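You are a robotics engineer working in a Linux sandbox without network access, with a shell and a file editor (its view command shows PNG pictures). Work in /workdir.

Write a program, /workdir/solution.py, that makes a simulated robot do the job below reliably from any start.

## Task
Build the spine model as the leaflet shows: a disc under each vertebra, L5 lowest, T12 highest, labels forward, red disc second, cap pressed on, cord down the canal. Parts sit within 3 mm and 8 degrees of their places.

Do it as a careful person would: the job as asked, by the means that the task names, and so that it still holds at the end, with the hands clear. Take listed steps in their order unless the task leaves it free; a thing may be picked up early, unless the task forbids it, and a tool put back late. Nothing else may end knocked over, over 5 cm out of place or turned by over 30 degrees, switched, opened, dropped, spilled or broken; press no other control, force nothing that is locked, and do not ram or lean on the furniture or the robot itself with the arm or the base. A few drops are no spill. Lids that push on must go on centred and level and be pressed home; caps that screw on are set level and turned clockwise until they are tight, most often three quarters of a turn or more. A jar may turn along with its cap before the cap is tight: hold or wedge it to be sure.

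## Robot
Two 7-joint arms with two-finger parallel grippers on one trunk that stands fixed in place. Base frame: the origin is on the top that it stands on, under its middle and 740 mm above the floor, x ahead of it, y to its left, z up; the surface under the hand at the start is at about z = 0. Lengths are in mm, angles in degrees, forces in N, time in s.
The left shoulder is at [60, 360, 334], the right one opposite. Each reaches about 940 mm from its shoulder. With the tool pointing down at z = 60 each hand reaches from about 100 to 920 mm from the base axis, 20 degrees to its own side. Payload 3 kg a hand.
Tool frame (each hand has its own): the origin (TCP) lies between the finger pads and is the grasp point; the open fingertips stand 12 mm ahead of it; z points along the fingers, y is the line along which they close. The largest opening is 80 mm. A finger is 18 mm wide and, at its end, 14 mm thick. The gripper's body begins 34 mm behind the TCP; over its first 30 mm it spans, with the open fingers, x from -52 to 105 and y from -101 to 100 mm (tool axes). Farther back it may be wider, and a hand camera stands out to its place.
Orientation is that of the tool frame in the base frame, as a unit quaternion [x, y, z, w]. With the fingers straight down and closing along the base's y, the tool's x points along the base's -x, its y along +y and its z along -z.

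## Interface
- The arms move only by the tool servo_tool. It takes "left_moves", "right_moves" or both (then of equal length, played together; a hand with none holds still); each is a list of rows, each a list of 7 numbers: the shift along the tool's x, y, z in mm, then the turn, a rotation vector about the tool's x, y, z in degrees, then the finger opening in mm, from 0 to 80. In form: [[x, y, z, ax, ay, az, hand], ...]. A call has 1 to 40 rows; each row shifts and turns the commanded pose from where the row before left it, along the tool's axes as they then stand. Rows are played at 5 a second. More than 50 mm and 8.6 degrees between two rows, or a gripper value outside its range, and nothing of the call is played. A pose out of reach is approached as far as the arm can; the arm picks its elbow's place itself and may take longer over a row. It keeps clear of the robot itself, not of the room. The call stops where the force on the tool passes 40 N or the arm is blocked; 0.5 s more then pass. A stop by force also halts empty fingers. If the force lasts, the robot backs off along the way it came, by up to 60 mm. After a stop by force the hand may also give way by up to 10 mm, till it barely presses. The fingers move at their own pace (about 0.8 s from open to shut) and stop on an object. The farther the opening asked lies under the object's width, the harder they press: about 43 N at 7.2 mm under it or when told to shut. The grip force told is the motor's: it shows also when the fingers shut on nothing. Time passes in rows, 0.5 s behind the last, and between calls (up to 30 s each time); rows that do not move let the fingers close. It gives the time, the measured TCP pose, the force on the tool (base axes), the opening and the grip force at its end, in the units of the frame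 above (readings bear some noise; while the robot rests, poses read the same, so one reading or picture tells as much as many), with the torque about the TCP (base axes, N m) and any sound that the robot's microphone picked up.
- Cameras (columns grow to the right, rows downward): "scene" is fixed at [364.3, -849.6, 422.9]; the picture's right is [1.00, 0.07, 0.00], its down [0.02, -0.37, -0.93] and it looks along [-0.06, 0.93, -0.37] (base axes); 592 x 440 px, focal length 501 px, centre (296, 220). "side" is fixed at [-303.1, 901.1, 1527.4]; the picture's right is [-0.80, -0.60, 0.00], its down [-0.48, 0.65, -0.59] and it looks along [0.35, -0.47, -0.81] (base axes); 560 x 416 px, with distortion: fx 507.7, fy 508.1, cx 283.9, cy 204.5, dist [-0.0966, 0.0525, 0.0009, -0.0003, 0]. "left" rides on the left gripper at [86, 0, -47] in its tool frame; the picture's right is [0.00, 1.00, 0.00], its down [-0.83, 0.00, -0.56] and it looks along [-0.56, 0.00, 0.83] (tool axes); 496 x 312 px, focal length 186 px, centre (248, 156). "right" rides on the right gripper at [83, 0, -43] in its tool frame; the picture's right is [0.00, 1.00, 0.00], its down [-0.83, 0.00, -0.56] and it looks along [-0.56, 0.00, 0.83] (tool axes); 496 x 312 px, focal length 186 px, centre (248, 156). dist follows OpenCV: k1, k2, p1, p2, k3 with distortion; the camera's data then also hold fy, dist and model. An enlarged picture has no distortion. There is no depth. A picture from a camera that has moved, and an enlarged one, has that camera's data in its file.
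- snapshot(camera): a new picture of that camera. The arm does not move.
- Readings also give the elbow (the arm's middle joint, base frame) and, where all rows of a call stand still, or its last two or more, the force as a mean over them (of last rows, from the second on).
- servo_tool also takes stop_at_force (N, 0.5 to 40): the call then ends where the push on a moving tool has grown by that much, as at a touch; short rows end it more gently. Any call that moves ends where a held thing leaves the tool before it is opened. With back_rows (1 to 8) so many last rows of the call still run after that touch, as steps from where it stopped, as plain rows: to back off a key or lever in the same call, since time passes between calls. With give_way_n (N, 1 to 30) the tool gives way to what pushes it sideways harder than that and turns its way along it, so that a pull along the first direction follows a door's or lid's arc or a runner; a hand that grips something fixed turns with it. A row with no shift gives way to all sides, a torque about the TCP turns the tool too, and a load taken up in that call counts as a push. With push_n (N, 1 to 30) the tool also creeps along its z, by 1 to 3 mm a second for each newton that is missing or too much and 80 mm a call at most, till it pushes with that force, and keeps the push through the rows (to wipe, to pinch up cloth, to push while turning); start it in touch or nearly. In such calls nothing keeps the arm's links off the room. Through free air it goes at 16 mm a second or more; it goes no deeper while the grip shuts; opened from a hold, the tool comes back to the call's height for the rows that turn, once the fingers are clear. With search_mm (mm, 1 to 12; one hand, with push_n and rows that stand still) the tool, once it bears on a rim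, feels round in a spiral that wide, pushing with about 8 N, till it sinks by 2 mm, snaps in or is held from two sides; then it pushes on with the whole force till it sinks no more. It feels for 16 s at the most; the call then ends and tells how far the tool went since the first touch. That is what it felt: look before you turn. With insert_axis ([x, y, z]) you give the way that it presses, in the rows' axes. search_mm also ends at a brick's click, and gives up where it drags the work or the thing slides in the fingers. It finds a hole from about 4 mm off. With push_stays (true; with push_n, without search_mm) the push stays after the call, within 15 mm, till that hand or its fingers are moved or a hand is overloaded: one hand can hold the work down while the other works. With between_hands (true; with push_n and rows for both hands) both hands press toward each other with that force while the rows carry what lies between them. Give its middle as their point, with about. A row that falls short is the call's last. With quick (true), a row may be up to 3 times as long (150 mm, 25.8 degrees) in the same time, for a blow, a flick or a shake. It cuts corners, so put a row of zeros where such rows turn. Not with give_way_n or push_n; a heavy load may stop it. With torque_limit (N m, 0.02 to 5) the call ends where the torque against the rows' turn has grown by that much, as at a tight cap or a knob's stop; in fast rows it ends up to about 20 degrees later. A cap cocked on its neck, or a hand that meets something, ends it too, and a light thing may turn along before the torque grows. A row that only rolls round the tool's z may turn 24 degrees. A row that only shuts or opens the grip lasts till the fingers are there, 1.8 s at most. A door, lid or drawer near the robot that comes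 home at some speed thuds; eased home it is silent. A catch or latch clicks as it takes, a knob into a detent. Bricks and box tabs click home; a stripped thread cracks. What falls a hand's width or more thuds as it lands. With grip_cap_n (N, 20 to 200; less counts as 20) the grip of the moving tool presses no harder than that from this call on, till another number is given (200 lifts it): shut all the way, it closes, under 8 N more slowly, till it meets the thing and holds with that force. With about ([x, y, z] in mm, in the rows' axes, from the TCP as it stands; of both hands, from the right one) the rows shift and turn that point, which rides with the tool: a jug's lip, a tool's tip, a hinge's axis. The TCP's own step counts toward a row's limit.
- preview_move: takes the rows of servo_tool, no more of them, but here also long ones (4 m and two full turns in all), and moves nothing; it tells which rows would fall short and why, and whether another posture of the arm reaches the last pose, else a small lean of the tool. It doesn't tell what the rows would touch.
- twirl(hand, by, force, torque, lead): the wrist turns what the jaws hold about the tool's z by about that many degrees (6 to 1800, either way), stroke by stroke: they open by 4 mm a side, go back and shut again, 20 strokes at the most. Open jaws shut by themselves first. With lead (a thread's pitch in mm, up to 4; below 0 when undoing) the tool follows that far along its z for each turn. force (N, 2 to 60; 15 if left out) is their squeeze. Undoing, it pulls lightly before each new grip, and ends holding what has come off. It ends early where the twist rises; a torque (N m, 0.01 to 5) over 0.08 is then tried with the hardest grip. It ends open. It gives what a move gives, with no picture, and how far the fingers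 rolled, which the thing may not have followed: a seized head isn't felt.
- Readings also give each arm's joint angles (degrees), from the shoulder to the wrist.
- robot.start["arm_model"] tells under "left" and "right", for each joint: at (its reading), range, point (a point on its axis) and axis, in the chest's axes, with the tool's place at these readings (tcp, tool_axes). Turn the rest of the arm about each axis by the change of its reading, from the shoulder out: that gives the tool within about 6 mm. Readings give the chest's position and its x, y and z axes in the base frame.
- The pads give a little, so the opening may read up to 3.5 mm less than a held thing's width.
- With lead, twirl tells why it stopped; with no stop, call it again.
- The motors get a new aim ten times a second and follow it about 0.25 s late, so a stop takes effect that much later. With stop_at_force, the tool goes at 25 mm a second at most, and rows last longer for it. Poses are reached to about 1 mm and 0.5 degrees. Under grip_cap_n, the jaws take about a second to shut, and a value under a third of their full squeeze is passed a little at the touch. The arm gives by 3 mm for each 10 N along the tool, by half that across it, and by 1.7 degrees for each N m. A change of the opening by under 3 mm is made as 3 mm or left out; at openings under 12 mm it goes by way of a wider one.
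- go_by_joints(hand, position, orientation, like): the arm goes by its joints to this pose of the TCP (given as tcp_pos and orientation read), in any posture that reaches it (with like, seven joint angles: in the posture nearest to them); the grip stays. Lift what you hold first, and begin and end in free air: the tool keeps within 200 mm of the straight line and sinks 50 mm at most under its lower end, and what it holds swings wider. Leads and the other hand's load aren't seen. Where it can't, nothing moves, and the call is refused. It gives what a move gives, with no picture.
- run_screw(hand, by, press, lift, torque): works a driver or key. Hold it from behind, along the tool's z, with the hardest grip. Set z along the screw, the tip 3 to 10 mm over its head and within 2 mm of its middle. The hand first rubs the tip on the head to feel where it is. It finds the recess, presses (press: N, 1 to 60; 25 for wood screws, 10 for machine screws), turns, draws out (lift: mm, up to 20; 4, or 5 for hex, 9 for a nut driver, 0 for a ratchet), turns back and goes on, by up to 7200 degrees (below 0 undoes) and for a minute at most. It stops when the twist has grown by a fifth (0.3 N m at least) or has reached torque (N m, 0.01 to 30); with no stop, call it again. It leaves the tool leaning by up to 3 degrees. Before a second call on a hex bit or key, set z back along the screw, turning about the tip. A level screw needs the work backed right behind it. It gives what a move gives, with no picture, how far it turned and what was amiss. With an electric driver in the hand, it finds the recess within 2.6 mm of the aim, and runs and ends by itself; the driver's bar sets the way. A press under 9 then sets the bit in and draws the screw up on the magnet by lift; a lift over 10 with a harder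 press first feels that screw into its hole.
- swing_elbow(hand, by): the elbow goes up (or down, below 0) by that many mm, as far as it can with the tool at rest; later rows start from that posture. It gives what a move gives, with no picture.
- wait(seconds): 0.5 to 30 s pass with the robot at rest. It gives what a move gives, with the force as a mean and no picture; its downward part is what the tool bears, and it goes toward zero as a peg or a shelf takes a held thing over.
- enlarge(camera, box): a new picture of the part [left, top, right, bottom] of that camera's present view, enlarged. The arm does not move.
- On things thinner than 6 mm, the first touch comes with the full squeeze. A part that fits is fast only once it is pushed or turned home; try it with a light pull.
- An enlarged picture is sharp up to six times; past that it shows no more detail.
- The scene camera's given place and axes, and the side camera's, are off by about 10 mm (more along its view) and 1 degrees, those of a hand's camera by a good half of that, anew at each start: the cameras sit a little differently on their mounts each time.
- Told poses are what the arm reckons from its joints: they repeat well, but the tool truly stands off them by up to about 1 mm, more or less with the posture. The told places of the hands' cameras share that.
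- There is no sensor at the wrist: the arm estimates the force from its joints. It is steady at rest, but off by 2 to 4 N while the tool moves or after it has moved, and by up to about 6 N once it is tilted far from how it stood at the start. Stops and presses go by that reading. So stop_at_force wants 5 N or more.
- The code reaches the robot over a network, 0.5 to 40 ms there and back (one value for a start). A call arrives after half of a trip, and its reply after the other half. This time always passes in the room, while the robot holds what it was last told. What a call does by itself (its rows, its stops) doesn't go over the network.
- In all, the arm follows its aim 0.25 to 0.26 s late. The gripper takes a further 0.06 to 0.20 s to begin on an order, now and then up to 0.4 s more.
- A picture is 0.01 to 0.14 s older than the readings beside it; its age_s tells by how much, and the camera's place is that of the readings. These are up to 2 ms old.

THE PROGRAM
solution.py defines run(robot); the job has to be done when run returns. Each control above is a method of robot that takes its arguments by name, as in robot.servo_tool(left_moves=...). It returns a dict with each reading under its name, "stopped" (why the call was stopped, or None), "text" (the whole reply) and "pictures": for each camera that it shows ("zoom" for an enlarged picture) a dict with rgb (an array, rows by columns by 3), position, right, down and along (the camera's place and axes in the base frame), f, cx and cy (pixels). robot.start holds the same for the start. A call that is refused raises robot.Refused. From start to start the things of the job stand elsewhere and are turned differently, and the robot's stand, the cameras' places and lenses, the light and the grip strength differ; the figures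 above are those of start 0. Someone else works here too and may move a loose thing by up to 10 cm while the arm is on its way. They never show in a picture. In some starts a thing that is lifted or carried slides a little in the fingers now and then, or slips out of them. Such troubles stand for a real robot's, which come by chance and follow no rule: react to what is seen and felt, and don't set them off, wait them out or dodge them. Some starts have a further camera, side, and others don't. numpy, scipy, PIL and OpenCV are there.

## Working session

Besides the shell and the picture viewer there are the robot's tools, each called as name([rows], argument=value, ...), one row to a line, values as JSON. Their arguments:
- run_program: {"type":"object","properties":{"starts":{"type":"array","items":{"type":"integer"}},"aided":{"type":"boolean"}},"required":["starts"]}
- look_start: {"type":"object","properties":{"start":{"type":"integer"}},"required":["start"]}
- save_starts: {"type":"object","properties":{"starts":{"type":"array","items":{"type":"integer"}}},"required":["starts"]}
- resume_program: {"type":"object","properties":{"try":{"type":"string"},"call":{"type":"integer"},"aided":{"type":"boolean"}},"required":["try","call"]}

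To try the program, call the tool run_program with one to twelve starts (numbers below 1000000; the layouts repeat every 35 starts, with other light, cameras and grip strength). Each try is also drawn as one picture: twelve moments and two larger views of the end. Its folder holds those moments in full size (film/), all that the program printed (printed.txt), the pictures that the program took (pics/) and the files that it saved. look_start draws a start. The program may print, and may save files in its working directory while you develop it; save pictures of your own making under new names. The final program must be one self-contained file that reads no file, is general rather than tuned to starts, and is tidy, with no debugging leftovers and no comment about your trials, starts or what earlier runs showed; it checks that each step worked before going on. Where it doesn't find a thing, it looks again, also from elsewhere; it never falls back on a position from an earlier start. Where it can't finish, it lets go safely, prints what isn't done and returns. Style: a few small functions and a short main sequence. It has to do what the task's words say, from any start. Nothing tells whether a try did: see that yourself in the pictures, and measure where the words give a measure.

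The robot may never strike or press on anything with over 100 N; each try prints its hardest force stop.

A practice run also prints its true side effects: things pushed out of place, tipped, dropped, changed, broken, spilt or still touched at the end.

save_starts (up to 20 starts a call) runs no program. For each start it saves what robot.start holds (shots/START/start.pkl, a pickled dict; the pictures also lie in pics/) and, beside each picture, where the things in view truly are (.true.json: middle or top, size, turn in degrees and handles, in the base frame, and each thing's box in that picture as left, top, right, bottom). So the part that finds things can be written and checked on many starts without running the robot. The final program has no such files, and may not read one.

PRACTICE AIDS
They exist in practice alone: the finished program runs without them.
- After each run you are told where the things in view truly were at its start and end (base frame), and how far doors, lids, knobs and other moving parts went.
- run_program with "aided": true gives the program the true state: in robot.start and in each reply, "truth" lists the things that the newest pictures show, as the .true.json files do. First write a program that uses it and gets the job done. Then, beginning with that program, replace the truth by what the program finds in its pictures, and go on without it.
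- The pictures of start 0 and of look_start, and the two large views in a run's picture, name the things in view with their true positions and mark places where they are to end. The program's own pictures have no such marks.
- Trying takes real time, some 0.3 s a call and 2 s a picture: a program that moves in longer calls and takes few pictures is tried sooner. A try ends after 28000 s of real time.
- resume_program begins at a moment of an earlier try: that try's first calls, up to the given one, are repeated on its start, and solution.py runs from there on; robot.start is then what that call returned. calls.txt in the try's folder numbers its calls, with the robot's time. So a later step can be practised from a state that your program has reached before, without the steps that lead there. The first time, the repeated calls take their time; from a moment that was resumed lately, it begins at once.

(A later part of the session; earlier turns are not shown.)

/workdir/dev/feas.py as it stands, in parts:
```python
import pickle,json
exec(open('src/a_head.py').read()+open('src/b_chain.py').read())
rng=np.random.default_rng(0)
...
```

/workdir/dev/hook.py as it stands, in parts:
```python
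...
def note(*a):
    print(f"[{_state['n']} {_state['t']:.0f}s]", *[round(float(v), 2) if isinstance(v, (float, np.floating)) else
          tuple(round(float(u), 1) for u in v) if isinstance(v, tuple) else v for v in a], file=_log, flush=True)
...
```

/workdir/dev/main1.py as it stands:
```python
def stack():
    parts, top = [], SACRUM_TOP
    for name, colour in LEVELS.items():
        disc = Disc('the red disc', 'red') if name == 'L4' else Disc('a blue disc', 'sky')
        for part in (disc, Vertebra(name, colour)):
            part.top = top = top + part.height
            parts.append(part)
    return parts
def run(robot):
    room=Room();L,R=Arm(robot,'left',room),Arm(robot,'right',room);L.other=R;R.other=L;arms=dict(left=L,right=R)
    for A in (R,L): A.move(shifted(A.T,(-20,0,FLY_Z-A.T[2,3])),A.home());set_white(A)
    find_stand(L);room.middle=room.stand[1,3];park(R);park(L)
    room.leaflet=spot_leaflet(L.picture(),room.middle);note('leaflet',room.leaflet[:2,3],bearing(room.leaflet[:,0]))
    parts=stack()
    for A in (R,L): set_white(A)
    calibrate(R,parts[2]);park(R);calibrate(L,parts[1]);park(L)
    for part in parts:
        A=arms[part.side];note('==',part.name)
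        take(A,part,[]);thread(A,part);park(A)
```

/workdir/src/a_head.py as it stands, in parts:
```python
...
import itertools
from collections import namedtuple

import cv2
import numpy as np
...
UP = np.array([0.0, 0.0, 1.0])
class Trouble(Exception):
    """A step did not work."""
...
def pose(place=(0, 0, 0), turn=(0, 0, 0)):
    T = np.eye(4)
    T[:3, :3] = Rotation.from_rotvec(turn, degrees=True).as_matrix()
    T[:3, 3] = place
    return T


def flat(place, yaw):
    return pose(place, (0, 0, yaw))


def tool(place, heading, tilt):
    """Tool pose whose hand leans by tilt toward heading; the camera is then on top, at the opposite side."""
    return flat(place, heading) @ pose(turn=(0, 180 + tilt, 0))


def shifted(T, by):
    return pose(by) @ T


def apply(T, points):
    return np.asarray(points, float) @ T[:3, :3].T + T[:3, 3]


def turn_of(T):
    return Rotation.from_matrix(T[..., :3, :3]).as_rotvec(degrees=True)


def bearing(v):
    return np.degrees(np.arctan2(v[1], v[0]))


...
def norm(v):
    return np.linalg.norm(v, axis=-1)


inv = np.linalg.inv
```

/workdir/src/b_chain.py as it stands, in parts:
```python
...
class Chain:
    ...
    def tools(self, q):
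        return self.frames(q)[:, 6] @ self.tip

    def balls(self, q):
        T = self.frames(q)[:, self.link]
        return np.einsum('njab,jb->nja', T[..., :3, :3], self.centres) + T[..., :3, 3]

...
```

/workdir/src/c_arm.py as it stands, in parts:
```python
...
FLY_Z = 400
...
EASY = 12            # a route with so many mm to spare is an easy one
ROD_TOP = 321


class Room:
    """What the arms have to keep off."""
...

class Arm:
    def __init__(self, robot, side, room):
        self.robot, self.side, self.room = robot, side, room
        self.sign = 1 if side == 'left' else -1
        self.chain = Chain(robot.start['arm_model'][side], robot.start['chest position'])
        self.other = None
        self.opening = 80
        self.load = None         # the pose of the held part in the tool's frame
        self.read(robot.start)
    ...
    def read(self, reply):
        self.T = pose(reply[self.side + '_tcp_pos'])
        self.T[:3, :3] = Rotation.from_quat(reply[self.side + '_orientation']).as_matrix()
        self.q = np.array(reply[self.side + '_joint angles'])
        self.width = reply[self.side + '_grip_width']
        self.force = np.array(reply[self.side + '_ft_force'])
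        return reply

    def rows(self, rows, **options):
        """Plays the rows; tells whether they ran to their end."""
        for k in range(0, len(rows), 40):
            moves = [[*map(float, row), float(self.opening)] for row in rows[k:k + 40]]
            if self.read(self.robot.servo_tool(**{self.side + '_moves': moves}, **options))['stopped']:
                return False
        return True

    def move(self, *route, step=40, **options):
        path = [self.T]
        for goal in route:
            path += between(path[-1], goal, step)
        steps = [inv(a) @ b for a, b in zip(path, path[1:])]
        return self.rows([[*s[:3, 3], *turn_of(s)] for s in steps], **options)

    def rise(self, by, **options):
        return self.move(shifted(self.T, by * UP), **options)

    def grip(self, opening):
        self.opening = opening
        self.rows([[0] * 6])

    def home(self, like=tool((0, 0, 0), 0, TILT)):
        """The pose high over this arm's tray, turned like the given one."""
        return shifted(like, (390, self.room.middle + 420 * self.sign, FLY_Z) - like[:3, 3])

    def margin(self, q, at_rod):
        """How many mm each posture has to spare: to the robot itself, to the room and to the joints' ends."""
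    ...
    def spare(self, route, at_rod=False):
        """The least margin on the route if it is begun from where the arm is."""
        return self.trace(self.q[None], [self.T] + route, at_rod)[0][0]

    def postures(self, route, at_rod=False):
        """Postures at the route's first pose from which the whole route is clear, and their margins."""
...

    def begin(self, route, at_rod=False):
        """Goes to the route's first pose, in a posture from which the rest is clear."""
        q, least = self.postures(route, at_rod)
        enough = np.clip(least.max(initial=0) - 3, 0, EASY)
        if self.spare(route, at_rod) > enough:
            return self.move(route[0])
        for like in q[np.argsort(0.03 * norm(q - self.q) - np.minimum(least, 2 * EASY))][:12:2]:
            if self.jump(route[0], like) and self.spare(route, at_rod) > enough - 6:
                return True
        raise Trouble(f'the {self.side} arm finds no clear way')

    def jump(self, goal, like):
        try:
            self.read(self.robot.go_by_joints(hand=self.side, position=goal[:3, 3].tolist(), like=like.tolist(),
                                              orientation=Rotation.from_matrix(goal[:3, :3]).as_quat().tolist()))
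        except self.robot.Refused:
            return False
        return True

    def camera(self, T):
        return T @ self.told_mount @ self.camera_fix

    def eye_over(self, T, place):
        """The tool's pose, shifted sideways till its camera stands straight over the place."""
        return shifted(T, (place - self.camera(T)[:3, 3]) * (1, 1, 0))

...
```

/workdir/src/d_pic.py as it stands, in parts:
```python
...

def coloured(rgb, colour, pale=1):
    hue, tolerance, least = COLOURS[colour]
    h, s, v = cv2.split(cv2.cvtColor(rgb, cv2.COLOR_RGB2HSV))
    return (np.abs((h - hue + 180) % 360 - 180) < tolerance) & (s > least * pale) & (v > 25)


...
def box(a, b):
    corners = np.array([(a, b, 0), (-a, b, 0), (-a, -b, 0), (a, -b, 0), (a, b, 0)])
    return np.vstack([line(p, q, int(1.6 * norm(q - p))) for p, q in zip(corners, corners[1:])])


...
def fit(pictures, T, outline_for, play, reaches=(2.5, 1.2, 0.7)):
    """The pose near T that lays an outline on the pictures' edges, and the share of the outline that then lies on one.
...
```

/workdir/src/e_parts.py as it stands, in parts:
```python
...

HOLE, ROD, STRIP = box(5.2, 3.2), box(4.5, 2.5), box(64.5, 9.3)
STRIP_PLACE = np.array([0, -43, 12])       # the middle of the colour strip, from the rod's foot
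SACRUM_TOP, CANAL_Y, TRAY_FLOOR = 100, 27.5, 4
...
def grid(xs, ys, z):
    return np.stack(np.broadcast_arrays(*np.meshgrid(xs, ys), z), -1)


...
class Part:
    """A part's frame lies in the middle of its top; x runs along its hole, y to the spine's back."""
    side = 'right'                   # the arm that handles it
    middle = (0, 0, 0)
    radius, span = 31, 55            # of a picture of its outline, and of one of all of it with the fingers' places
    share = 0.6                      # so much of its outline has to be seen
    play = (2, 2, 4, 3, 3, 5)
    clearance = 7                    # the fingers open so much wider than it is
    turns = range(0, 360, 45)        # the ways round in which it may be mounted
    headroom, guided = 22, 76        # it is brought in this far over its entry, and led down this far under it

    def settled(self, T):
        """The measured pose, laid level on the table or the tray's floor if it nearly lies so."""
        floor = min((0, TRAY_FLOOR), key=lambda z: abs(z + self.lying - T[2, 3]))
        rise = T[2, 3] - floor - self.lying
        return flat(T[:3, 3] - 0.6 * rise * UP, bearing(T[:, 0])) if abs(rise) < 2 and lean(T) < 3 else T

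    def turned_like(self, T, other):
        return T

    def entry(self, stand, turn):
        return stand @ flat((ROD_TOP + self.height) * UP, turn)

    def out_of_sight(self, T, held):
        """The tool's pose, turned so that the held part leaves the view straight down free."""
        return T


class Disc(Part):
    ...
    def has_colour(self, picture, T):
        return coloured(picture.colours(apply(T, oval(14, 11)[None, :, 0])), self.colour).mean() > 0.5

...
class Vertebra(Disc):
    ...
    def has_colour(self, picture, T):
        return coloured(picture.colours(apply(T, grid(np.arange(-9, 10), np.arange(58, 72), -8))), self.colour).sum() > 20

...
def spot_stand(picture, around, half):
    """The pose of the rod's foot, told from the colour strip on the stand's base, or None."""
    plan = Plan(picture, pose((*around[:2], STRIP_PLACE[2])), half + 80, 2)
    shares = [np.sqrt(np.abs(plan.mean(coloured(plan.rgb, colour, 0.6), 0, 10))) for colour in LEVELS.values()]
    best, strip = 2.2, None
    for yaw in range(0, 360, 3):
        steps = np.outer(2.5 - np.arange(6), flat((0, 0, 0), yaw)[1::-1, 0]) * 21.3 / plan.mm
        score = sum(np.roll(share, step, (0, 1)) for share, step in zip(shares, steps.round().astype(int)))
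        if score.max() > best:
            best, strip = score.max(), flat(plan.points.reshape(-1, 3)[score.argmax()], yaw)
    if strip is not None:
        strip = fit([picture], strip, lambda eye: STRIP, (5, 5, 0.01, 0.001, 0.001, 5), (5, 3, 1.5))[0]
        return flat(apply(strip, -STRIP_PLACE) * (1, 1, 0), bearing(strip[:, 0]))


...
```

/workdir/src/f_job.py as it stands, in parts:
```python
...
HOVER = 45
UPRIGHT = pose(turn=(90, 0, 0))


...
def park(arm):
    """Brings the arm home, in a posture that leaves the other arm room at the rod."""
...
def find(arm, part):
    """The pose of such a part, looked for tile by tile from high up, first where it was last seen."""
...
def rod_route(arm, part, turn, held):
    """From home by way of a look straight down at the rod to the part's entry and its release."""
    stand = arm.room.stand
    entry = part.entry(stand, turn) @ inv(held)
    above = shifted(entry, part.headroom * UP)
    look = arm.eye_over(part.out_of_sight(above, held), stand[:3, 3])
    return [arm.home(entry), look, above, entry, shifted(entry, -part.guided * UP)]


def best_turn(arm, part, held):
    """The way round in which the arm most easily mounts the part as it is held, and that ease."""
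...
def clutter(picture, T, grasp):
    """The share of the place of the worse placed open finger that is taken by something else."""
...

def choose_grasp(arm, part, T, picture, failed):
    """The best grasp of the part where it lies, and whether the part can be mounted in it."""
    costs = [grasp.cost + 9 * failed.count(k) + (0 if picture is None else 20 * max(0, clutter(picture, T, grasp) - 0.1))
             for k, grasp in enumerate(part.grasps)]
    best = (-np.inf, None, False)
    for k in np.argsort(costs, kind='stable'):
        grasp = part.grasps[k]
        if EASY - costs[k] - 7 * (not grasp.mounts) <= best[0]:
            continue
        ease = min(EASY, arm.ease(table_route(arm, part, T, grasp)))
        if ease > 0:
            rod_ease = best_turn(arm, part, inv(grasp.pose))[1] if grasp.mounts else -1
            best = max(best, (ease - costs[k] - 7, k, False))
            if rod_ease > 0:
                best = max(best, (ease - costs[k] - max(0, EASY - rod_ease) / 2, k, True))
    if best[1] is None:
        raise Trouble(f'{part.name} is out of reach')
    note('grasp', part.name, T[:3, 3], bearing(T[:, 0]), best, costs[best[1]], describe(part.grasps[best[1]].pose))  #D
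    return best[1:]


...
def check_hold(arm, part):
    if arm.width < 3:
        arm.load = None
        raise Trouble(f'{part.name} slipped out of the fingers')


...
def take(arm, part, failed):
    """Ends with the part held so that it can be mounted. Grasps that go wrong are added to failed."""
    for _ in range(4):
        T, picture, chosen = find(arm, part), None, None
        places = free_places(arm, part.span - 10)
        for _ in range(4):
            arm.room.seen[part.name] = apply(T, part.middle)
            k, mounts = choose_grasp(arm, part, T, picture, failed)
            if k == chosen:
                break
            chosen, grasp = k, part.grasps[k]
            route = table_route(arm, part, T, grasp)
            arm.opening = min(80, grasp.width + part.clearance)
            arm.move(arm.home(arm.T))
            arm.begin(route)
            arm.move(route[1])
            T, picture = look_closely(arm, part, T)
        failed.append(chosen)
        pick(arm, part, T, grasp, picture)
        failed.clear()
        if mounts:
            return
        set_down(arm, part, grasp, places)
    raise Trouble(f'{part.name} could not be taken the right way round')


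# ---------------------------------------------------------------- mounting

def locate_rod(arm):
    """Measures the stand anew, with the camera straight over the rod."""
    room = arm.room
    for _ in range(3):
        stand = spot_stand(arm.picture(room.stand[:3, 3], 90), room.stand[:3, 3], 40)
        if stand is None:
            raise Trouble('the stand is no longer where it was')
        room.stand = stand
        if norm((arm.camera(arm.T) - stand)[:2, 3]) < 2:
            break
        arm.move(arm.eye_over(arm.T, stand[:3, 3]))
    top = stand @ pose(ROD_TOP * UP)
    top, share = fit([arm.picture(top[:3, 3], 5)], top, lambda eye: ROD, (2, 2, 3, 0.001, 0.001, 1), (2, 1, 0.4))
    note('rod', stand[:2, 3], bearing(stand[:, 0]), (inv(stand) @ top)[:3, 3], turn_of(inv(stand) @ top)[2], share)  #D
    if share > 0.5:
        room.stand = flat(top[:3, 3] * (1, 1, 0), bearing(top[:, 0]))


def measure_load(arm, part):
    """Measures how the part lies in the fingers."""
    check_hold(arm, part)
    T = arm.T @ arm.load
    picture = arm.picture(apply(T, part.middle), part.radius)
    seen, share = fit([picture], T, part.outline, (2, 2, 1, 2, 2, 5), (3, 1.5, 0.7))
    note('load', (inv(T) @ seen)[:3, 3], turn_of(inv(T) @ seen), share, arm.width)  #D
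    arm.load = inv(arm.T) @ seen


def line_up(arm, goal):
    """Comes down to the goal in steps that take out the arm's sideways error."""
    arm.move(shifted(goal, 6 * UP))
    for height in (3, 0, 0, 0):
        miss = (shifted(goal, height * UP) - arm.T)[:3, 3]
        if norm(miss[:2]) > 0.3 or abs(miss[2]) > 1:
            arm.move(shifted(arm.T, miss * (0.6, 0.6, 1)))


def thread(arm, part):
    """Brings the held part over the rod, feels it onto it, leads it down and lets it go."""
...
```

View /workdir/pics/a.png

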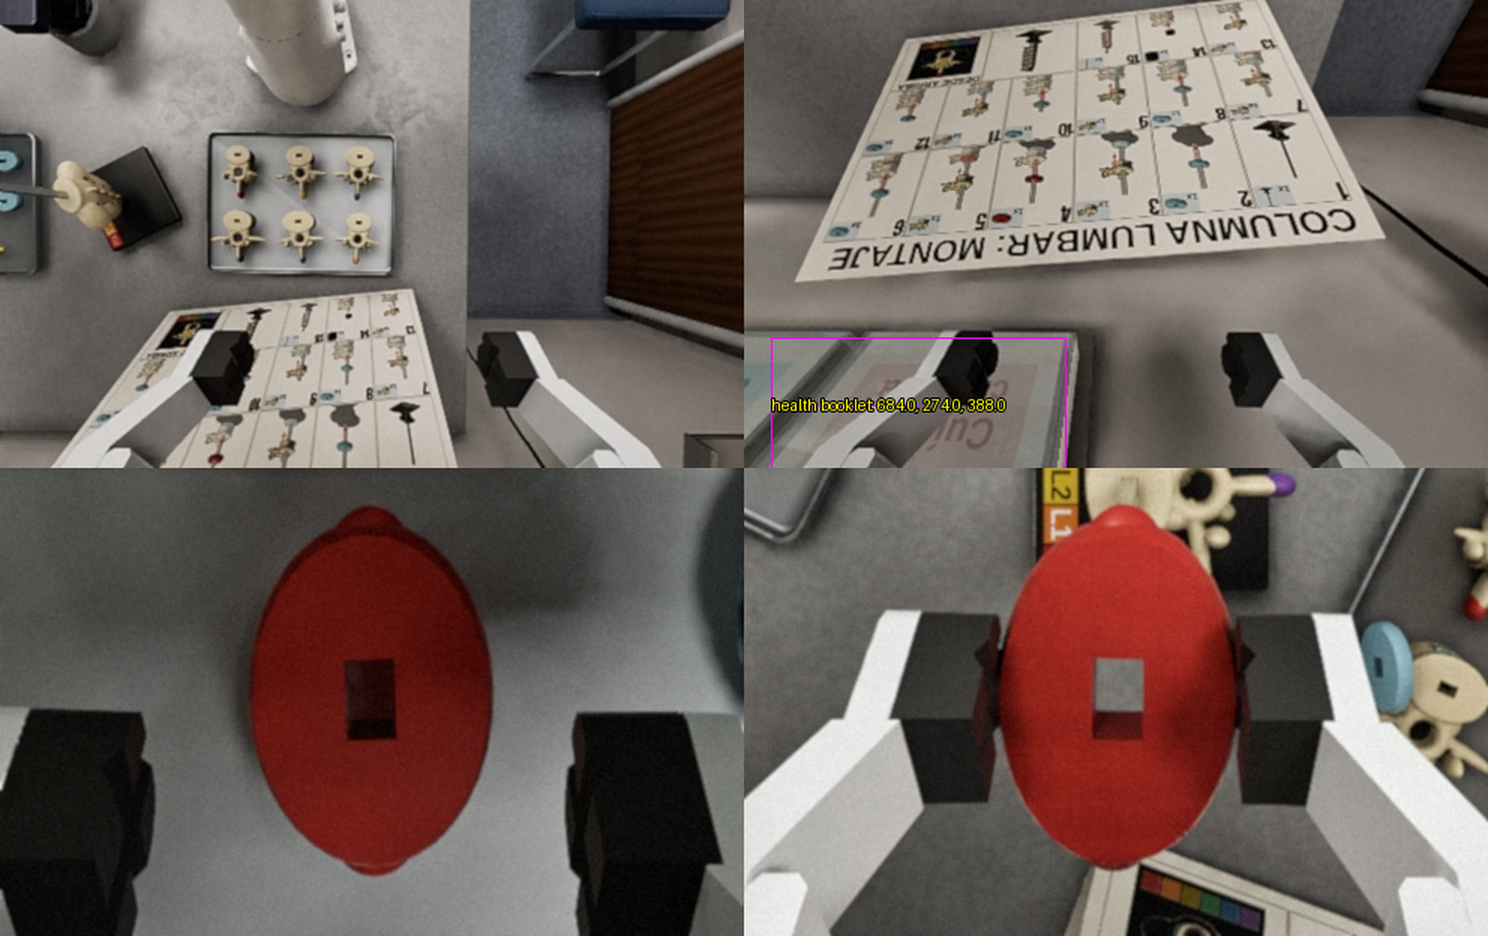

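```bash
cd /workdir && python3 - <<'EOF'
import re
def sub(f,a,b):
    s=open(f).read();assert s.count(a)==1,(f,a,s.count(a));open(f,'w').write(s.replace(a,b))
sub('src/e_parts.py',"box(4.5, 2.5)","box(4.8, 2.85)")
sub('src/e_parts.py',"[0, -43, 12]","[0, -40, 12]")
sub('src/e_parts.py',"strip = fit([picture], strip,","strip = fit([picture.without_greys()], strip,")
sub('src/d_pic.py','''

def coloured(''','''
    def without_greys(self):
        tints = copy(self)
        tints.rgb = self.rgb - self.rgb.min(2, keepdims=True) + 1
        return tints


def coloured(''')
sub('src/a_head.py',"from collections import namedtuple\n","from collections import namedtuple\nfrom copy import copy\n")
s=open('src/c_arm.py').read()
a=s.index("    def begin(");b=s.index("    def jump(")
s=s[:a]+'''    def begin(self, route, at_rod=False):
        """Goes to the route's first pose, in a posture from which the rest is clear."""
        q, least = self.postures(route, at_rod)
        for enough in (np.clip(least.max(initial=0) - 3, 0, EASY), 0, 0):
            if self.spare(route, at_rod) > enough:
                return self.move(route[0])
            note('jump', self.side, self.spare(route, at_rod), enough, len(q), self.q)  #D
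            for like in distinct(q[np.argsort(0.03 * norm(q - self.q) - np.minimum(least, 2 * EASY))])[:6]:
                if self.jump(route[0], like) and self.spare(route, at_rod) > enough - 6:
                    return True
                note('  like', like, self.q)  #D
            if self.spare(route, at_rod) <= 0:
                self.jump(self.home(), REST)
        raise Trouble(f'the {self.side} arm finds no clear way')

'''+s[b:]
s=s.replace('''class Arm:''','''def distinct(postures):
    kept = []
    for q in postures:
        if all(np.abs(q - other).max() > 12 for other in kept):
            kept.append(q)
    return kept


class Arm:''').replace("ROD_TOP = 321\n","ROD_TOP = 321\nREST = np.array([0.0, -18, 0, 125, 0, 106, 0])       # the joints' plainest posture at home\n")
open('src/c_arm.py','w').write(s)

s=open('src/f_job.py').read()
s=s.replace("UPRIGHT = pose(turn=(90, 0, 0))\n","")
s=s.replace("def choose_grasp(arm, part, T, picture, failed):","def choose_grasp(arm, part, T, picture, failed, chosen):")
s=s.replace('''    costs = [grasp.cost + 9 * failed.count(k) + (0 if picture is None else 20 * max(0, clutter(picture, T, grasp) - 0.1))
             for k, grasp in enumerate(part.grasps)]''','''    costs = [grasp.cost + 9 * failed.count(k) - 1.5 * (k == chosen) + 20 * max(0, clutter(picture, T, grasp) - 0.1)
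             for k, grasp in enumerate(part.grasps)]''')
s=s.replace('''        T, picture, chosen = find(arm, part), None, None
''','''        T, chosen = find(arm, part), None
        picture = arm.picture(apply(T, part.middle), part.span)
''').replace("choose_grasp(arm, part, T, picture, failed)\n","choose_grasp(arm, part, T, picture, failed, chosen)\n")
a=s.index("# ---------------------------------------------------------------- mounting")
open('src/f_job.py','w').write(s[:a])
open('src/g_mount.py','w').write('''# ---------------------------------------------------------------- mounting

def locate_rod(arm):
    """Measures the stand anew, and then the rod's top with the camera straight over it."""
    room = arm.room
    for radius in (150, 100, 100, 100):
        stand = spot_stand(arm.picture(room.stand[:3, 3], radius), room.stand[:3, 3], radius)
        if stand is None:
            raise Trouble('the stand is no longer where it was')
        room.stand = stand
        if norm((arm.camera(arm.T) - stand)[:2, 3]) > 2.5:
            arm.move(arm.eye_over(arm.T, stand[:3, 3]))
        elif radius == 100:
            break
    top = stand @ pose(ROD_TOP * UP)
    picture = arm.picture(top[:3, 3], 5)
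    top, share = max((fit([picture], top @ pose(shift), lambda eye: ROD, (2, 2, 2, 0.001, 0.001, 0.3), (1.6, 1, 0.7))
                      for shift in grid((0, -2, 2), (0, -2, 2), 0).reshape(-1, 3)), key=lambda result: result[1])
    note('rod', top[:2, 3], bearing(top[:, 0]), (inv(stand) @ top)[:3, 3], turn_of(inv(stand) @ top)[2], share)  #D
    if share > 0.5:
        room.stand = flat(top[:3, 3] * (1, 1, 0), bearing(top[:, 0]))


def measure_load(arm, part):
    """Measures how the part lies in the fingers."""
    check_hold(arm, part)
    T = arm.T @ arm.load
    picture = arm.picture(apply(T, part.middle), part.radius)
    seen, share = fit([picture], T, part.outline, (2, 2, 1, 2, 2, 5), (3, 1.5, 0.7))
    note('load', (inv(T) @ seen)[:3, 3], turn_of(inv(T) @ seen), share, arm.width)  #D
    arm.load = inv(arm.T) @ seen


def line_up(arm, goal):
    """Comes down to the goal in steps that take out the arm's sideways error."""
    arm.move(shifted(goal, 6 * UP))
    for height in (3, 0, 0, 0):
        miss = (shifted(goal, height * UP) - arm.T)[:3, 3]
        if norm(miss[:2]) > 0.3 or abs(miss[2]) > 1:
            arm.move(shifted(arm.T, miss * (0.6, 0.6, 1)))


def enter(arm, entry):
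    """Lowers the held part through its entry, feeling round if it lands on the rim; tells whether it went in."""
    line_up(arm, shifted(entry, 5 * UP))
    note('lined up', (arm.T - entry)[:3, 3], turn_of(arm.T @ inv(entry)))  #D
    for _ in range(2):
        if arm.rise(-15, step=1.5, stop_at_force=5):
            break
        note('landed', (arm.T - entry)[:3, 3], arm.force)  #D
        arm.rows([[0] * 6] * 2, push_n=5, search_mm=3, insert_axis=(-arm.T[2, :3]).tolist())
        if (entry - arm.T)[2, 3] > 8:
            break
    note('entered', (arm.T - entry)[:3, 3], arm.force, arm.width)  #D
    return (entry - arm.T)[2, 3] > 8


def thread(arm, part):
    """Brings the held part over the rod, feels it on and leads it down; gives the pose over the rod."""
    turn = best_turn(arm, part, arm.load)[0]
    arm.begin(rod_route(arm, part, turn, arm.load), at_rod=True)
    for _ in range(4):
        arm.move(rod_route(arm, part, turn, arm.load)[1])
        check_hold(arm, part)
        locate_rod(arm)
        arm.move(rod_route(arm, part, turn, arm.load)[2])
        measure_load(arm, part)
        _, _, above, entry, lowest = rod_route(arm, part, turn, arm.load)
        if enter(arm, entry):
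            arm.rise(min(0, (lowest - arm.T)[2, 3]), step=4, stop_at_force=8)
            note('led', (arm.T - lowest)[:3, 3], arm.force, arm.width)  #D
            return above
        arm.rise((above - arm.T)[2, 3])
    raise Trouble(f'{part.name} does not go on')


def let_go(arm, above):
    arm.grip(arm.width + 12)
    arm.load = None
    arm.rise((above - arm.T)[2, 3], step=20)


def seat_of(arm, part):
    """How far over its place the part is seen to sit."""
    place = arm.room.stand @ pose(part.top * UP)
    high = shifted(arm.T, (FLY_Z - arm.T[2, 3]) * UP)
    views = [arm.eye_over(high, apply(place, (x, 20, 0))) for x in (-55, 55)]
    arm.move(max(views, key=lambda view: arm.spare([view], at_rod=True)))
    picture = arm.picture(apply(place, (0, 20, 0)), 60)
    seen, share = fit([picture], place, part.outline, (0.5, 0.5, 10, 0.01, 0.01, 2), (3, 1.5, 1))
    note('seat', (inv(place) @ seen)[:3, 3], turn_of(inv(place) @ seen)[2], share, part.has_colour(picture, seen))  #D


''')
sub('src/f_job.py',"shifted(entry, -part.guided * UP)]","shifted(entry, -part.travel() * UP)]")
sub('src/e_parts.py',"    headroom, guided = 22, 76        # it is brought in this far over its entry, and led down this far under it\n","    headroom = 22                    # it is brought in this far over its entry\n")
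sub('src/e_parts.py','''    def out_of_sight(self, T, held):
        """The tool''','''    def travel(self):
        """How far under its entry it is led: to just over its place, or as far as the hand passes the rod."""
        return min(76, ROD_TOP + self.height - self.top - 3)

    def out_of_sight(self, T, held):
        """The tool''')
sub('dev/main1.py',"take(A,part,[]);thread(A,part);park(A)","take(A,part,[]);let_go(A,thread(A,part));seat_of(A,part);A.move(A.home(A.T));park(A)")
EOF
cat > dev/build.sh <<'EOF'
cd /workdir && cat src/[a-z]_*.py ${1:-/dev/null} dev/hook.py > solution.py && python3 -m py_compile solution.py && wc -l solution.py
EOF
sh dev/build.sh dev/main1.py
```

```text
1071 solution.py
```

run_program(starts=[0])

```text
start 0: the program ran to its end; ended at 619 s after 473 calls; force stops 0; side effects: none; picture: runs/014_start0/film.png
truly, at the start (base frame, mm): sacrum stand middle [296.0, 68.0, 161.0], turned 27.0 degrees; spinal disc middle [233.0, -272.0, 9.0], turned -81.0 degrees; purple-tipped vertebra middle [357.0, 361.0, 20.0], turned -85.0 degrees; bulging disc middle [301.0, -206.0, 9.0], turned -96.0 degrees; blue-tipped vertebra middle [251.0, 458.0, 20.0], turned -94.0 degrees; spinal disc middle [233.0, -140.0, 9.0], turned -86.0 degrees; green-tipped vertebra middle [357.0, 259.0, 20.0], turned -90.0 degrees; spinal disc middle [301.0, -272.0, 9.0], turned -81.0 degrees; yellow-tipped vertebra middle [250.0, 362.0, 20.0], turned -85.0 degrees; spinal disc middle [233.0, -206.0, 9.0], turned -96.0 degrees; orange-tipped vertebra middle [359.0, 457.0, 20.0], turned -94.0 degrees; spinal disc middle [301.0, -140.0, 9.0], turned -86.0 degrees; red-tipped vertebra middle [250.0, 260.0, 20.0], turned -90.0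 degrees; spinal cord rod middle [381.0, -228.0, 18.0], turned 180.0 degrees; end cap middle [231.0, -391.0, 12.0], turned -87.0 degrees; health booklet middle [684.0, 274.0, 388.0], turned -90.0 degrees
truly, at the end (base frame, mm): sacrum stand middle [296.0, 67.0, 161.0], turned 27.0 degrees; spinal disc middle [300.0, 58.0, 173.0], turned -154.0 degrees; purple-tipped vertebra middle [289.0, 81.0, 125.0], turned 27.0 degrees; bulging disc middle [300.0, 58.0, 139.0], turned -154.0 degrees; blue-tipped vertebra middle [289.0, 81.0, 159.0], turned 27.0 degrees; spinal disc middle [300.0, 59.0, 240.0], turned -154.0 degrees; green-tipped vertebra middle [289.0, 81.0, 193.0], turned 27.0 degrees; spinal disc middle [300.0, 58.0, 105.0], turned -152.0 degrees; yellow-tipped vertebra middle [287.0, 81.0, 227.0], turned 30.0 degrees; spinal disc middle [300.0, 58.0, 207.0], turned -151.0 degrees; orange-tipped vertebra middle [289.0, 82.0, 261.0], turned 26.0 degrees; spinal disc middle [301.0, 58.0, 274.0], turned -153.0 degrees; red-tipped vertebra middle [289.0, 82.0, 295.0], turned 27.0 degrees; spinal cord rod middle [381.0, -228.0, 18.0], turned 180.0 degrees; end cap middle [231.0, -391.0, 12.0], turned -87.0 degrees; health booklet middle [685.0, 273.0, 388.0], turned -90.0 degrees
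```

```bash
cd /workdir && grep -v -e ' cal ' -e park -e thud runs/014_start0/log.txt | cut -c1-150
```

```text
[8 9s] stand [295.93  58.25] 26.55
[12 14s] leaflet [461.   358.25] 6.0
[36 34s] calibrated right 10 [  4.31   3.46 -18.91   0.72  -0.1   -0.21] [ 300.98 -205.11   14.07] [ 0.   -0.41  5.33] 0.12
[60 56s] calibrated left 10 [ 1.51  0.39 -1.38 -0.44 -0.07 -0.2 ] [331.68 359.77  27.58] [0.93 0.16 1.51] 0.15
[62 60s] == a blue disc
[66 60s] grasp a blue disc [ 301.03 -271.86   12.61] 102.19 (12.0, 18.0, 1.0) 0.0 y0 h-0 t34
[70 68s] grasp a blue disc [ 301.19 -271.27   14.47] 98.77 (13.5, 18.0, 1.0) -1.5 y0 h-0 t34
[72 70s] pick [ 301.24 -271.28   14.24] [0.51 0.3 ] 99.03 0.78
[74 74s] grip 31.5 33.0 [ 1.26 -0.85  0.52]
[81 86s] rod [299.07  59.76] 26.86 [ -0.34   0.47 321.68] 0.01 1.0
[83 87s] load [-0.67 -0.65  1.66] [-0.23  0.75  0.4 ] 0.85 31.5
[87 90s] lined up [-0.11  0.1   4.65] [0.04 0.07 0.33]
[88 93s] entered [-0.41  0.   -9.95] [ 1.1 -0.1  3.8] 31.5
[89 97s] led [-0.61 -0.1   0.85] [1.7 1.3 3.8] 31.5
[93 100s] seat [0.04 0.35 0.8 ] -1.14 0.56 True
[95 104s] == L5
[99 105s] grasp L5 [332.03 358.96  28.15] -86.08 (11.2, 0.0, 1.0) 0.0 y0 h90 t34
[103 110s] grasp L5 [331.68 359.58  27.5 ] -85.13 (12.7, 0.0, 1.0) -1.5 y0 h90 t34
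[105 112s] pick [331.67 359.77  28.06] [ 1.2  -0.52] -85.58 0.66
[107 117s] grip 50.8 51.0 [-0.07 -0.57 -0.03]
[109 120s] jump left 5.59 8.35 4 [-13.7 -15.1  -1.8 123.1  -6.8 105.3 -10.9]
[114 126s] rod [299.2   58.66] 26.69 [ -0.34   0.04 323.46] -0.0 1.0
[116 127s] load [ 0.39  0.98 -0.57] [-1.26  0.42 -0.51] 0.65 50.8
[119 129s] lined up [-0.18  0.22  5.08] [-0.25 -0.06 -0.45]
[120 132s] entered [  0.12  -0.08 -10.02] [ 2.5 -1.4  0.7] 50.8
[121 136s] led [0.52 0.52 0.48] [ 2.1 -1.7  0.2] 50.8
[125 139s] seat [ 0.63 -0.13  0.68] 2.46 0.67 True
[127 146s] == the red disc
[131 147s] grasp the red disc [ 300.6 -205.7   13.4] 84.17 (12.0, 18.0, 1.0) 0.04 y0 h-0 t34
[135 155s] grasp the red disc [ 300.59 -205.2    14.36] 84.03 (13.5, 18.0, 1.0) -1.5 y0 h-0 t34
[137 156s] pick [ 301.09 -205.1    14.55] [ 0.15 -0.71] 84.12 0.63
[139 161s] grip 31.5 33.0 [-0.42 -0.04 -0.2 ]
[146 170s] rod [299.24  59.45] 26.79 [ -0.48   0.51 321.53] 0.01 1.0
[148 171s] load [-0.76  1.04 -0.47] [-0.47 -0.49  0.  ] 0.65 31.5
[153 175s] lined up [-0.21  0.28  5.37] [-0.04 -0.2  -0.16]
[154 178s] entered [-0.21  0.58 -9.43] [2.1 0.1 3.9] 31.5
[155 181s] led [-0.11  0.78  0.97] [ 1.  -2.1  3.2] 31.5
[159 185s] seat [ 0.52  0.06 -0.37] 0.68 0.63 True
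[161 189s] == L4
[165 190s] grasp L4 [224.68 460.06  27.21] -96.79 (11.3, 0.0, 1.0) 0.0 y0 h90 t34
[166 193s] jump left 3.84 12.0 21 [-22.1 -15.3   6.9 123.5  -7.3 104.5 -15.6]
[167 196s]   ! go_by_joints stopped (left hand): the arm was blocked (hand on something outside); the commanded pose is now the measured one
[167 196s]   like [  80.81   56.58 -116.38  123.72   18.87  107.29  -62.42] [ 34.6  13.  -31.4 113.5 -26.4 127.7 -32.4]
[170 203s] grasp L4 [225.06 460.32  27.89] -94.37 (12.8, 0.0, 1.0) -1.5 y0 h90 t34
[172 204s] pick [225.21 460.36  28.23] [-2.3  -0.11] -94.59 0.72
[174 210s] grip 48.2 48.66 [-0.21 -0.26  0.21]
[176 213s] jump left -64.56 7.01 4 [-94.6 -47.3  62.7 123.6  14.4 105.9 -53.6]
[181 220s] rod [299.76  58.42] 26.62 [ -0.07  -0.06 322.06] 0.0 0.65
[183 221s] load [-0.5   0.32 -0.4 ] [-0.54  0.2   0.85] 0.7 48.2
[188 224s] lined up [-0.3   0.35  5.1 ] [ 0.24  0.11 -0.21]
[189 227s] entered [  0.    -0.15 -10.4 ] [-1.5 -1.1 -0.2] 48.2
[190 231s] led [-0.2  -0.15  0.6 ] [-4.8 -1.1  2.2] 48.2
[194 235s] seat [0.51 0.35 1.1 ] 0.01 0.64 True
[196 241s] == a blue disc
[200 242s] grasp a blue disc [ 233.06 -272.1    13.87] 101.35 (12.0, 9.0, 1.0) 0.0 y-1 h-90 t34
[204 248s] grasp a blue disc [ 233.34 -271.4    14.99] 99.71 (13.0, 9.0, 1.0) -1.0 y-1 h-90 t34
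[206 249s] pick [ 233.01 -271.09   13.88] [-1.06  0.92] 98.51 0.75
[208 254s] grip 44.5 46.0 [ 0.06 -1.09  0.57]
[215 263s] rod [299.56  59.69] 26.93 [ -1.39   0.68 323.22] -0.0 1.0
[217 265s] load [-0.67  1.07  0.44] [ 0.78 -0.42  1.24] 0.89 44.5
[222 268s] lined up [0.17 0.13 5.36] [ 0.13 -0.11  0.1 ]
[223 270s]   ! servo_tool stopped in row 9 (right hand): the force on the tool changed by as much as was asked; the commanded pose now lies on the row
[223 270s] landed [-0.23  0.43 -4.94] [ 0.1 -0.2  0. ]
[224 283s] entered [ -0.03   0.03 -68.54] [4.9 3.6 5.2] 44.5
[225 284s] led [ 0.07 -0.07 -0.14] [4.  2.4 5.2] 44.5
[229 289s] seat [-0.1  -0.5  -1.25] 1.58 0.36 True
[231 295s] == L3
[235 296s] grasp L3 [330.77 259.67  27.77] -90.51 (11.2, 0.0, 1.0) 0.0 y0 h90 t34
[239 302s] grasp L3 [330.69 259.95  28.56] -90.6 (12.7, 0.0, 1.0) -1.5 y0 h90 t34
[241 303s] pick [330.72 259.71  28.42] [-2.1   0.72] -89.52 0.69
[243 308s] grip 45.9 46.32 [0.38 0.19 0.03]
[251 319s] rod [299.92  58.14] 26.37 [ -0.61   0.02 323.26] -0.01 0.96
[253 320s] load [-0.55  1.95 -0.68] [-0.94  0.57 -1.8 ] 0.65 45.9
[256 323s] lined up [-0.06  0.23  4.7 ] [-0.2  -0.16  0.22]
[257 325s] entered [  0.24   0.03 -10.8 ] [ 0.9 -1.5  0.2] 45.9
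[258 329s] led [ 0.44 -0.37  1.2 ] [-2.4 -0.7 -0.4] 45.9
[262 333s] seat [0.43 0.26 0.6 ] 0.58 0.51 True
[264 339s] == a blue disc
[268 340s] grasp a blue disc [ 232.55 -206.12   13.31] 86.11 (11.0, 18.0, 1.0) 1.0 y0 h-0 t34
[272 348s] grasp a blue disc [ 232.63 -205.21   14.76] 86.25 (13.5, 18.0, 1.0) -1.5 y0 h-0 t34
[274 349s] pick [ 232.86 -205.23   14.8 ] [-0.25  0.41] 84.58 0.65
[276 354s] grip 31.5 33.0 [0.52 0.18 0.3 ]
[283 363s] rod [299.48  58.79] 26.71 [ -0.27   0.56 321.97] 0.01 1.0
[285 364s] load [-0.77  0.27  1.33] [-0.18  0.57  0.21] 0.9 31.5
[290 368s] lined up [-0.72 -0.11  4.13] [ 0.21 -0.15 -0.05]
[291 371s] entered [ -0.42  -0.01 -10.87] [-1.1 -1.9  3. ] 31.5
[292 374s] led [-0.92  0.39 -0.37] [ 0.1 -0.6  5. ] 31.5
[296 378s] seat [-0.27  0.64  3.3 ] 0.16 0.61 True
[298 382s] == L2
[302 383s] grasp L2 [223.91 360.35  27.58] -87.87 (8.6, 0.0, 1.0) 0.0 y0 h90 t34
[303 385s] jump left -inf 6.2 9 [-22.5 -15.2   7.1 123.3  -7.1 104.8 -15.6]
[306 390s] grasp L2 [223.96 360.32  28.15] -85.59 (11.3, 0.0, 1.0) -1.5 y0 h90 t34
[308 392s] pick [224.16 360.14  28.61] [-2.4   0.89] -84.73 0.73
[310 397s] grip 43.6 43.98 [-0.26 -0.74  0.06]
[312 401s] jump left -63.07 9.43 4 [-89.8 -36.8  60.2 122.4  11.8 107.1 -37.7]
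[317 407s] rod [300.02  57.96] 26.36 [ -0.14   0.06 323.21] -0.01 1.0
[319 408s] load [ 0.34  0.66 -0.47] [-0.7   0.41 -0.44] 0.7 43.6
[324 412s] lined up [0.04 0.66 4.88] [ 0.11 -0.21  0.12]
[325 414s] entered [ 0.04 -0.24 -9.42] [ 0.1 -1.3 -0.4] 43.6
[326 418s] led [-0.66  0.26 -1.12] [ 3.5 -1.3 -0.2] 43.6
[330 422s] seat [0.22 0.51 0.96] 3.59 0.63 True
[332 428s] == a blue disc
[336 429s] grasp a blue disc [ 232.4  -139.94   13.5 ] 96.73 (11.8, 9.0, 1.0) 0.16 y-1 h-90 t34
[340 435s] grasp a blue disc [ 232.8  -138.95   15.12] 94.42 (13.5, 9.0, 1.0) -1.5 y-1 h-90 t34
[342 436s] pick [ 232.67 -138.81   14.74] [0.13 0.46] 93.97 0.78
[344 442s] grip 44.5 46.0 [-0.41 -0.17  0.72]
[354 452s] rod [299.84  59.27] 26.66 [ -0.18   1.08 321.97] 0.01 0.94
[356 453s] load [ 0.23  0.26 -0.31] [ 0.27 -0.27 -0.11] 0.85 44.5
[361 457s] lined up [-0.72  0.22  5.18] [-0.26 -0.13 -0.15]
[362 460s] entered [-0.42  0.42 -9.82] [ 1.4 -1.1  1.5] 44.5
[363 463s] led [-0.12  0.52 -0.12] [3.5 0.4 2.7] 44.5
[367 467s] seat [0.29 0.54 1.4 ] -0.23 0.44 True
[369 472s] == L1
[373 473s] grasp L1 [332.38 458.99  26.69] -96.31 (11.8, 0.0, 1.0) 0.0 y0 h90 t34
[377 478s] grasp L1 [332.8  459.66  25.72] -95.26 (13.3, 0.0, 1.0) -1.5 y0 h90 t34
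[379 480s] pick [332.69 459.81  27.27] [-1.7  0.6] -93.36 0.66
[381 485s] grip 41.2 41.64 [-0.29  0.49 -0.21]
[388 495s] rod [299.91  57.92] 26.49 [ -0.1   -0.05 323.32] -0.01 1.0
[390 496s] load [-0.83  0.91 -0.23] [-0.86  0.01 -1.54] 0.69 41.2
[395 500s] lined up [0.02 0.62 4.39] [ 0.2  -0.24  0.08]
[396 502s] entered [  0.12   0.02 -10.71] [ 0.6 -2.4  0.9] 41.2
[397 506s] led [ 0.12  0.22 -0.21] [ 1.1 -1.5  0.1] 41.2
[401 510s] seat [ 0.48 -0.15 -0.68] -0.29 0.72 True
[403 516s] == a blue disc
[407 516s] grasp a blue disc [ 300.9  -139.42   13.2 ] 96.89 (11.8, 9.0, 1.0) 0.22 y-1 h-90 t34
[411 523s] grasp a blue disc [ 300.78 -139.01   14.65] 94.48 (13.5, 9.0, 1.0) -1.5 y-1 h-90 t34
[413 525s] pick [ 300.75 -139.01   14.73] [ 0.  -0.3] 94.39 0.83
[415 530s] grip 44.5 46.0 [ 0.11 -0.08  0.43]
[423 540s] rod [299.86  59.39] 26.68 [ -1.02   0.91 320.6 ] 0.02 0.79
[425 541s] load [0.17 0.26 0.18] [ 0.34 -0.11 -0.07] 0.83 44.5
[430 545s] lined up [-0.7  -0.01  5.56] [ 0.15  0.27 -0.2 ]
[431 547s] entered [-0.4  -0.11 -8.54] [ 2.1 -0.1  0.3] 44.5
[432 550s] led [-0.2  -0.51 -0.24] [1.9 2.3 1.7] 44.5
[436 553s] seat [ 0.37 -0.01  1.63] 0.43 0.51 True
[438 558s] == T12
[442 559s] grasp T12 [222.4  260.31  27.17] -92.25 (4.3, 0.0, 1.0) 0.0 y0 h90 t34
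[446 564s] grasp T12 [222.88 260.83  28.27] -90.74 (6.3, 0.0, 1.0) -1.5 y0 h90 t34
[448 566s] pick [222.93 260.89  28.35] [-1.79 -0.83] -90.8 0.73
[450 571s] grip 38.9 39.3 [-0.73 -0.49  0.16]
[457 581s] rod [300.07  57.96] 26.43 [ -0.56  -0.02 323.3 ] -0.01 0.94
[459 582s] load [ 0.32  0.81 -0.89] [-0.76  0.36 -0.07] 0.73 38.9
[464 586s] lined up [-0.31 -0.41  5.17] [-0.09 -0.14 -0.13]
[465 589s]   ! servo_tool stopped in row 10 (left hand): the force on the tool changed by as much as was asked; the commanded pose now lies on the row
[465 589s] landed [-0.11  0.09 -8.23] [ 0.6 -1.9  0.4]
[466 608s]   ! servo_tool stopped in row 2 (left hand): it sank and bears again, or is held from two sides; the commanded pose is now the measured one
[466 608s] entered [  2.49   1.39 -41.73] [-3.3 -3.9  0.3] 38.9
[467 609s] led [ 2.49  1.39 -3.73] [-3.3 -3.9  0.3] 38.9
[471 612s] seat [ 0.15 -0.06 -1.36] 0.24 0.7 True
[473 619s] cpu 37.75
```

View /workdir/runs/014_start0/film.png

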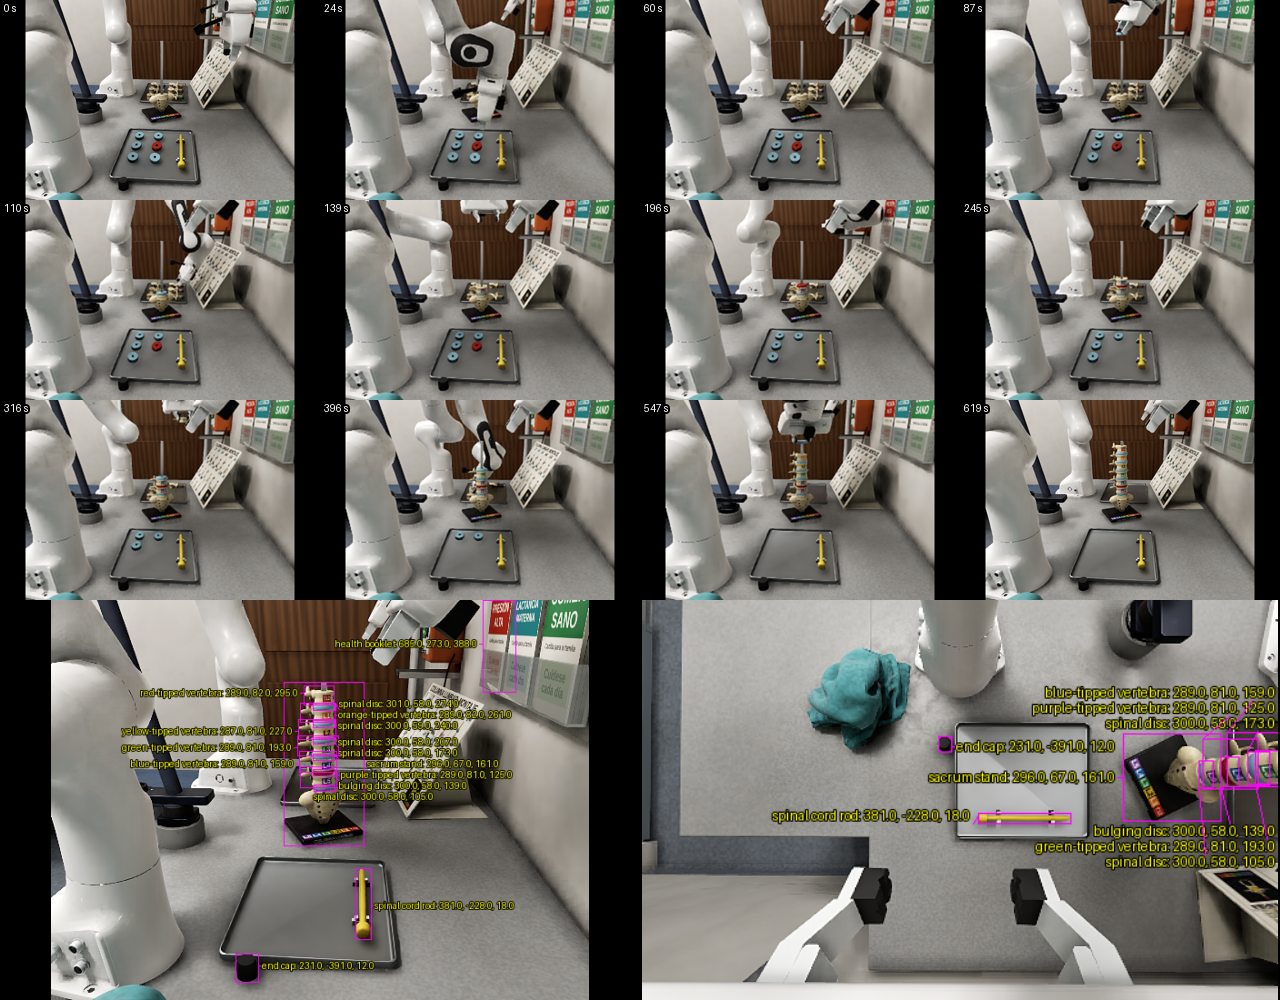

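```bash
cd /workdir && cat > dev/exp1.py <<'EOF'
def run(robot):
    room=Room();L,R=Arm(robot,'left',room),Arm(robot,'right',room);L.other=R;R.other=L
    room.stand=flat((300,59,0),27);room.middle=59;room.leaflet=flat((458,358,0),6)
    for A in (R,L): A.move(shifted(A.T,(-20,0,FLY_Z-A.T[2,3])),A.home())
    rng=np.random.default_rng(1)
    for A in (L,R):
        A.move(tool((300,400*A.sign,520),0,10))
        d=np.zeros(7)
        for k in range(22):
            for _ in range(3000):
                e=0.7*d+rng.normal(size=7)*(1,.5,1,.3,1,.6,1.5);e*=(15,30,50)[k%3]/np.abs(e).max()
                path=np.linspace(A.q,A.q+e,8);P=A.chain.tools(path)[:,:3,3]
                if A.margin(path,False)[1:].min()>(30,5)[k%2] and P[:,2].min()>450 and A.chain.balls(path)[...,0].max()<420 and (P[:,1]*A.sign).min()>280 and np.abs(P[:,1]).max()<560 and P[:,0].min()>150: break
            else: break
            d=e/np.abs(e).max()*2;like=A.q+e;t=_state['t'];q0=A.q
            ok=A.jump(A.chain.tools(like)[0],like)
            note(A.side[0],int(np.abs(e).max()),like.round().astype(int),'miss',(A.q-like).round().astype(int),_state['t']-t,int(A.margin(like[None],False)[0]))
        A.jump(tool((300,400*A.sign,520),0,10),REST)
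EOF
sh dev/build.sh dev/exp1.py
```

```text
1070 solution.py
```

run_program(starts=[0], aided=true)

```text
start 0: the program ran to its end; ended at 50 s after 24 calls; force stops 0; side effects: none; picture: runs/015_start0/film.png
truly, at the start (base frame, mm): sacrum stand middle [296.0, 68.0, 161.0], turned 27.0 degrees; spinal disc middle [233.0, -272.0, 9.0], turned -81.0 degrees; purple-tipped vertebra middle [357.0, 361.0, 20.0], turned -85.0 degrees; bulging disc middle [301.0, -206.0, 9.0], turned -96.0 degrees; blue-tipped vertebra middle [251.0, 458.0, 20.0], turned -94.0 degrees; spinal disc middle [233.0, -140.0, 9.0], turned -86.0 degrees; green-tipped vertebra middle [357.0, 259.0, 20.0], turned -90.0 degrees; spinal disc middle [301.0, -272.0, 9.0], turned -81.0 degrees; yellow-tipped vertebra middle [250.0, 362.0, 20.0], turned -85.0 degrees; spinal disc middle [233.0, -206.0, 9.0], turned -96.0 degrees; orange-tipped vertebra middle [359.0, 457.0, 20.0], turned -94.0 degrees; spinal disc middle [301.0, -140.0, 9.0], turned -86.0 degrees; red-tipped vertebra middle [250.0, 260.0, 20.0], turned -90.0 degrees; spinal cord rod middle [381.0, -228.0, 18.0], turned 180.0 degrees; end cap middle [231.0, -391.0, 12.0], turned -87.0 degrees; health booklet middle [684.0, 274.0, 388.0], turned -90.0 degrees
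truly, at the end (base frame, mm): sacrum stand middle [296.0, 68.0, 161.0], turned 27.0 degrees; spinal disc middle [233.0, -272.0, 9.0], turned -81.0 degrees; purple-tipped vertebra middle [357.0, 361.0, 20.0], turned -85.0 degrees; bulging disc middle [301.0, -206.0, 9.0], turned -96.0 degrees; blue-tipped vertebra middle [251.0, 458.0, 20.0], turned -94.0 degrees; spinal disc middle [233.0, -140.0, 9.0], turned -86.0 degrees; green-tipped vertebra middle [357.0, 259.0, 20.0], turned -90.0 degrees; spinal disc middle [301.0, -272.0, 9.0], turned -81.0 degrees; yellow-tipped vertebra middle [250.0, 362.0, 20.0], turned -85.0 degrees; spinal disc middle [233.0, -206.0, 9.0], turned -96.0 degrees; orange-tipped vertebra middle [359.0, 457.0, 20.0], turned -94.0 degrees; spinal disc middle [301.0, -140.0, 9.0], turned -86.0 degrees; red-tipped vertebra middle [250.0, 260.0, 20.0], turned -90.0 degrees; spinal cord rod middle [381.0, -228.0, 18.0], turned 180.0 degrees; end cap middle [231.0, -391.0, 12.0], turned -87.0 degrees; health booklet middle [684.0, 274.0, 388.0], turned -90.0 degrees
```

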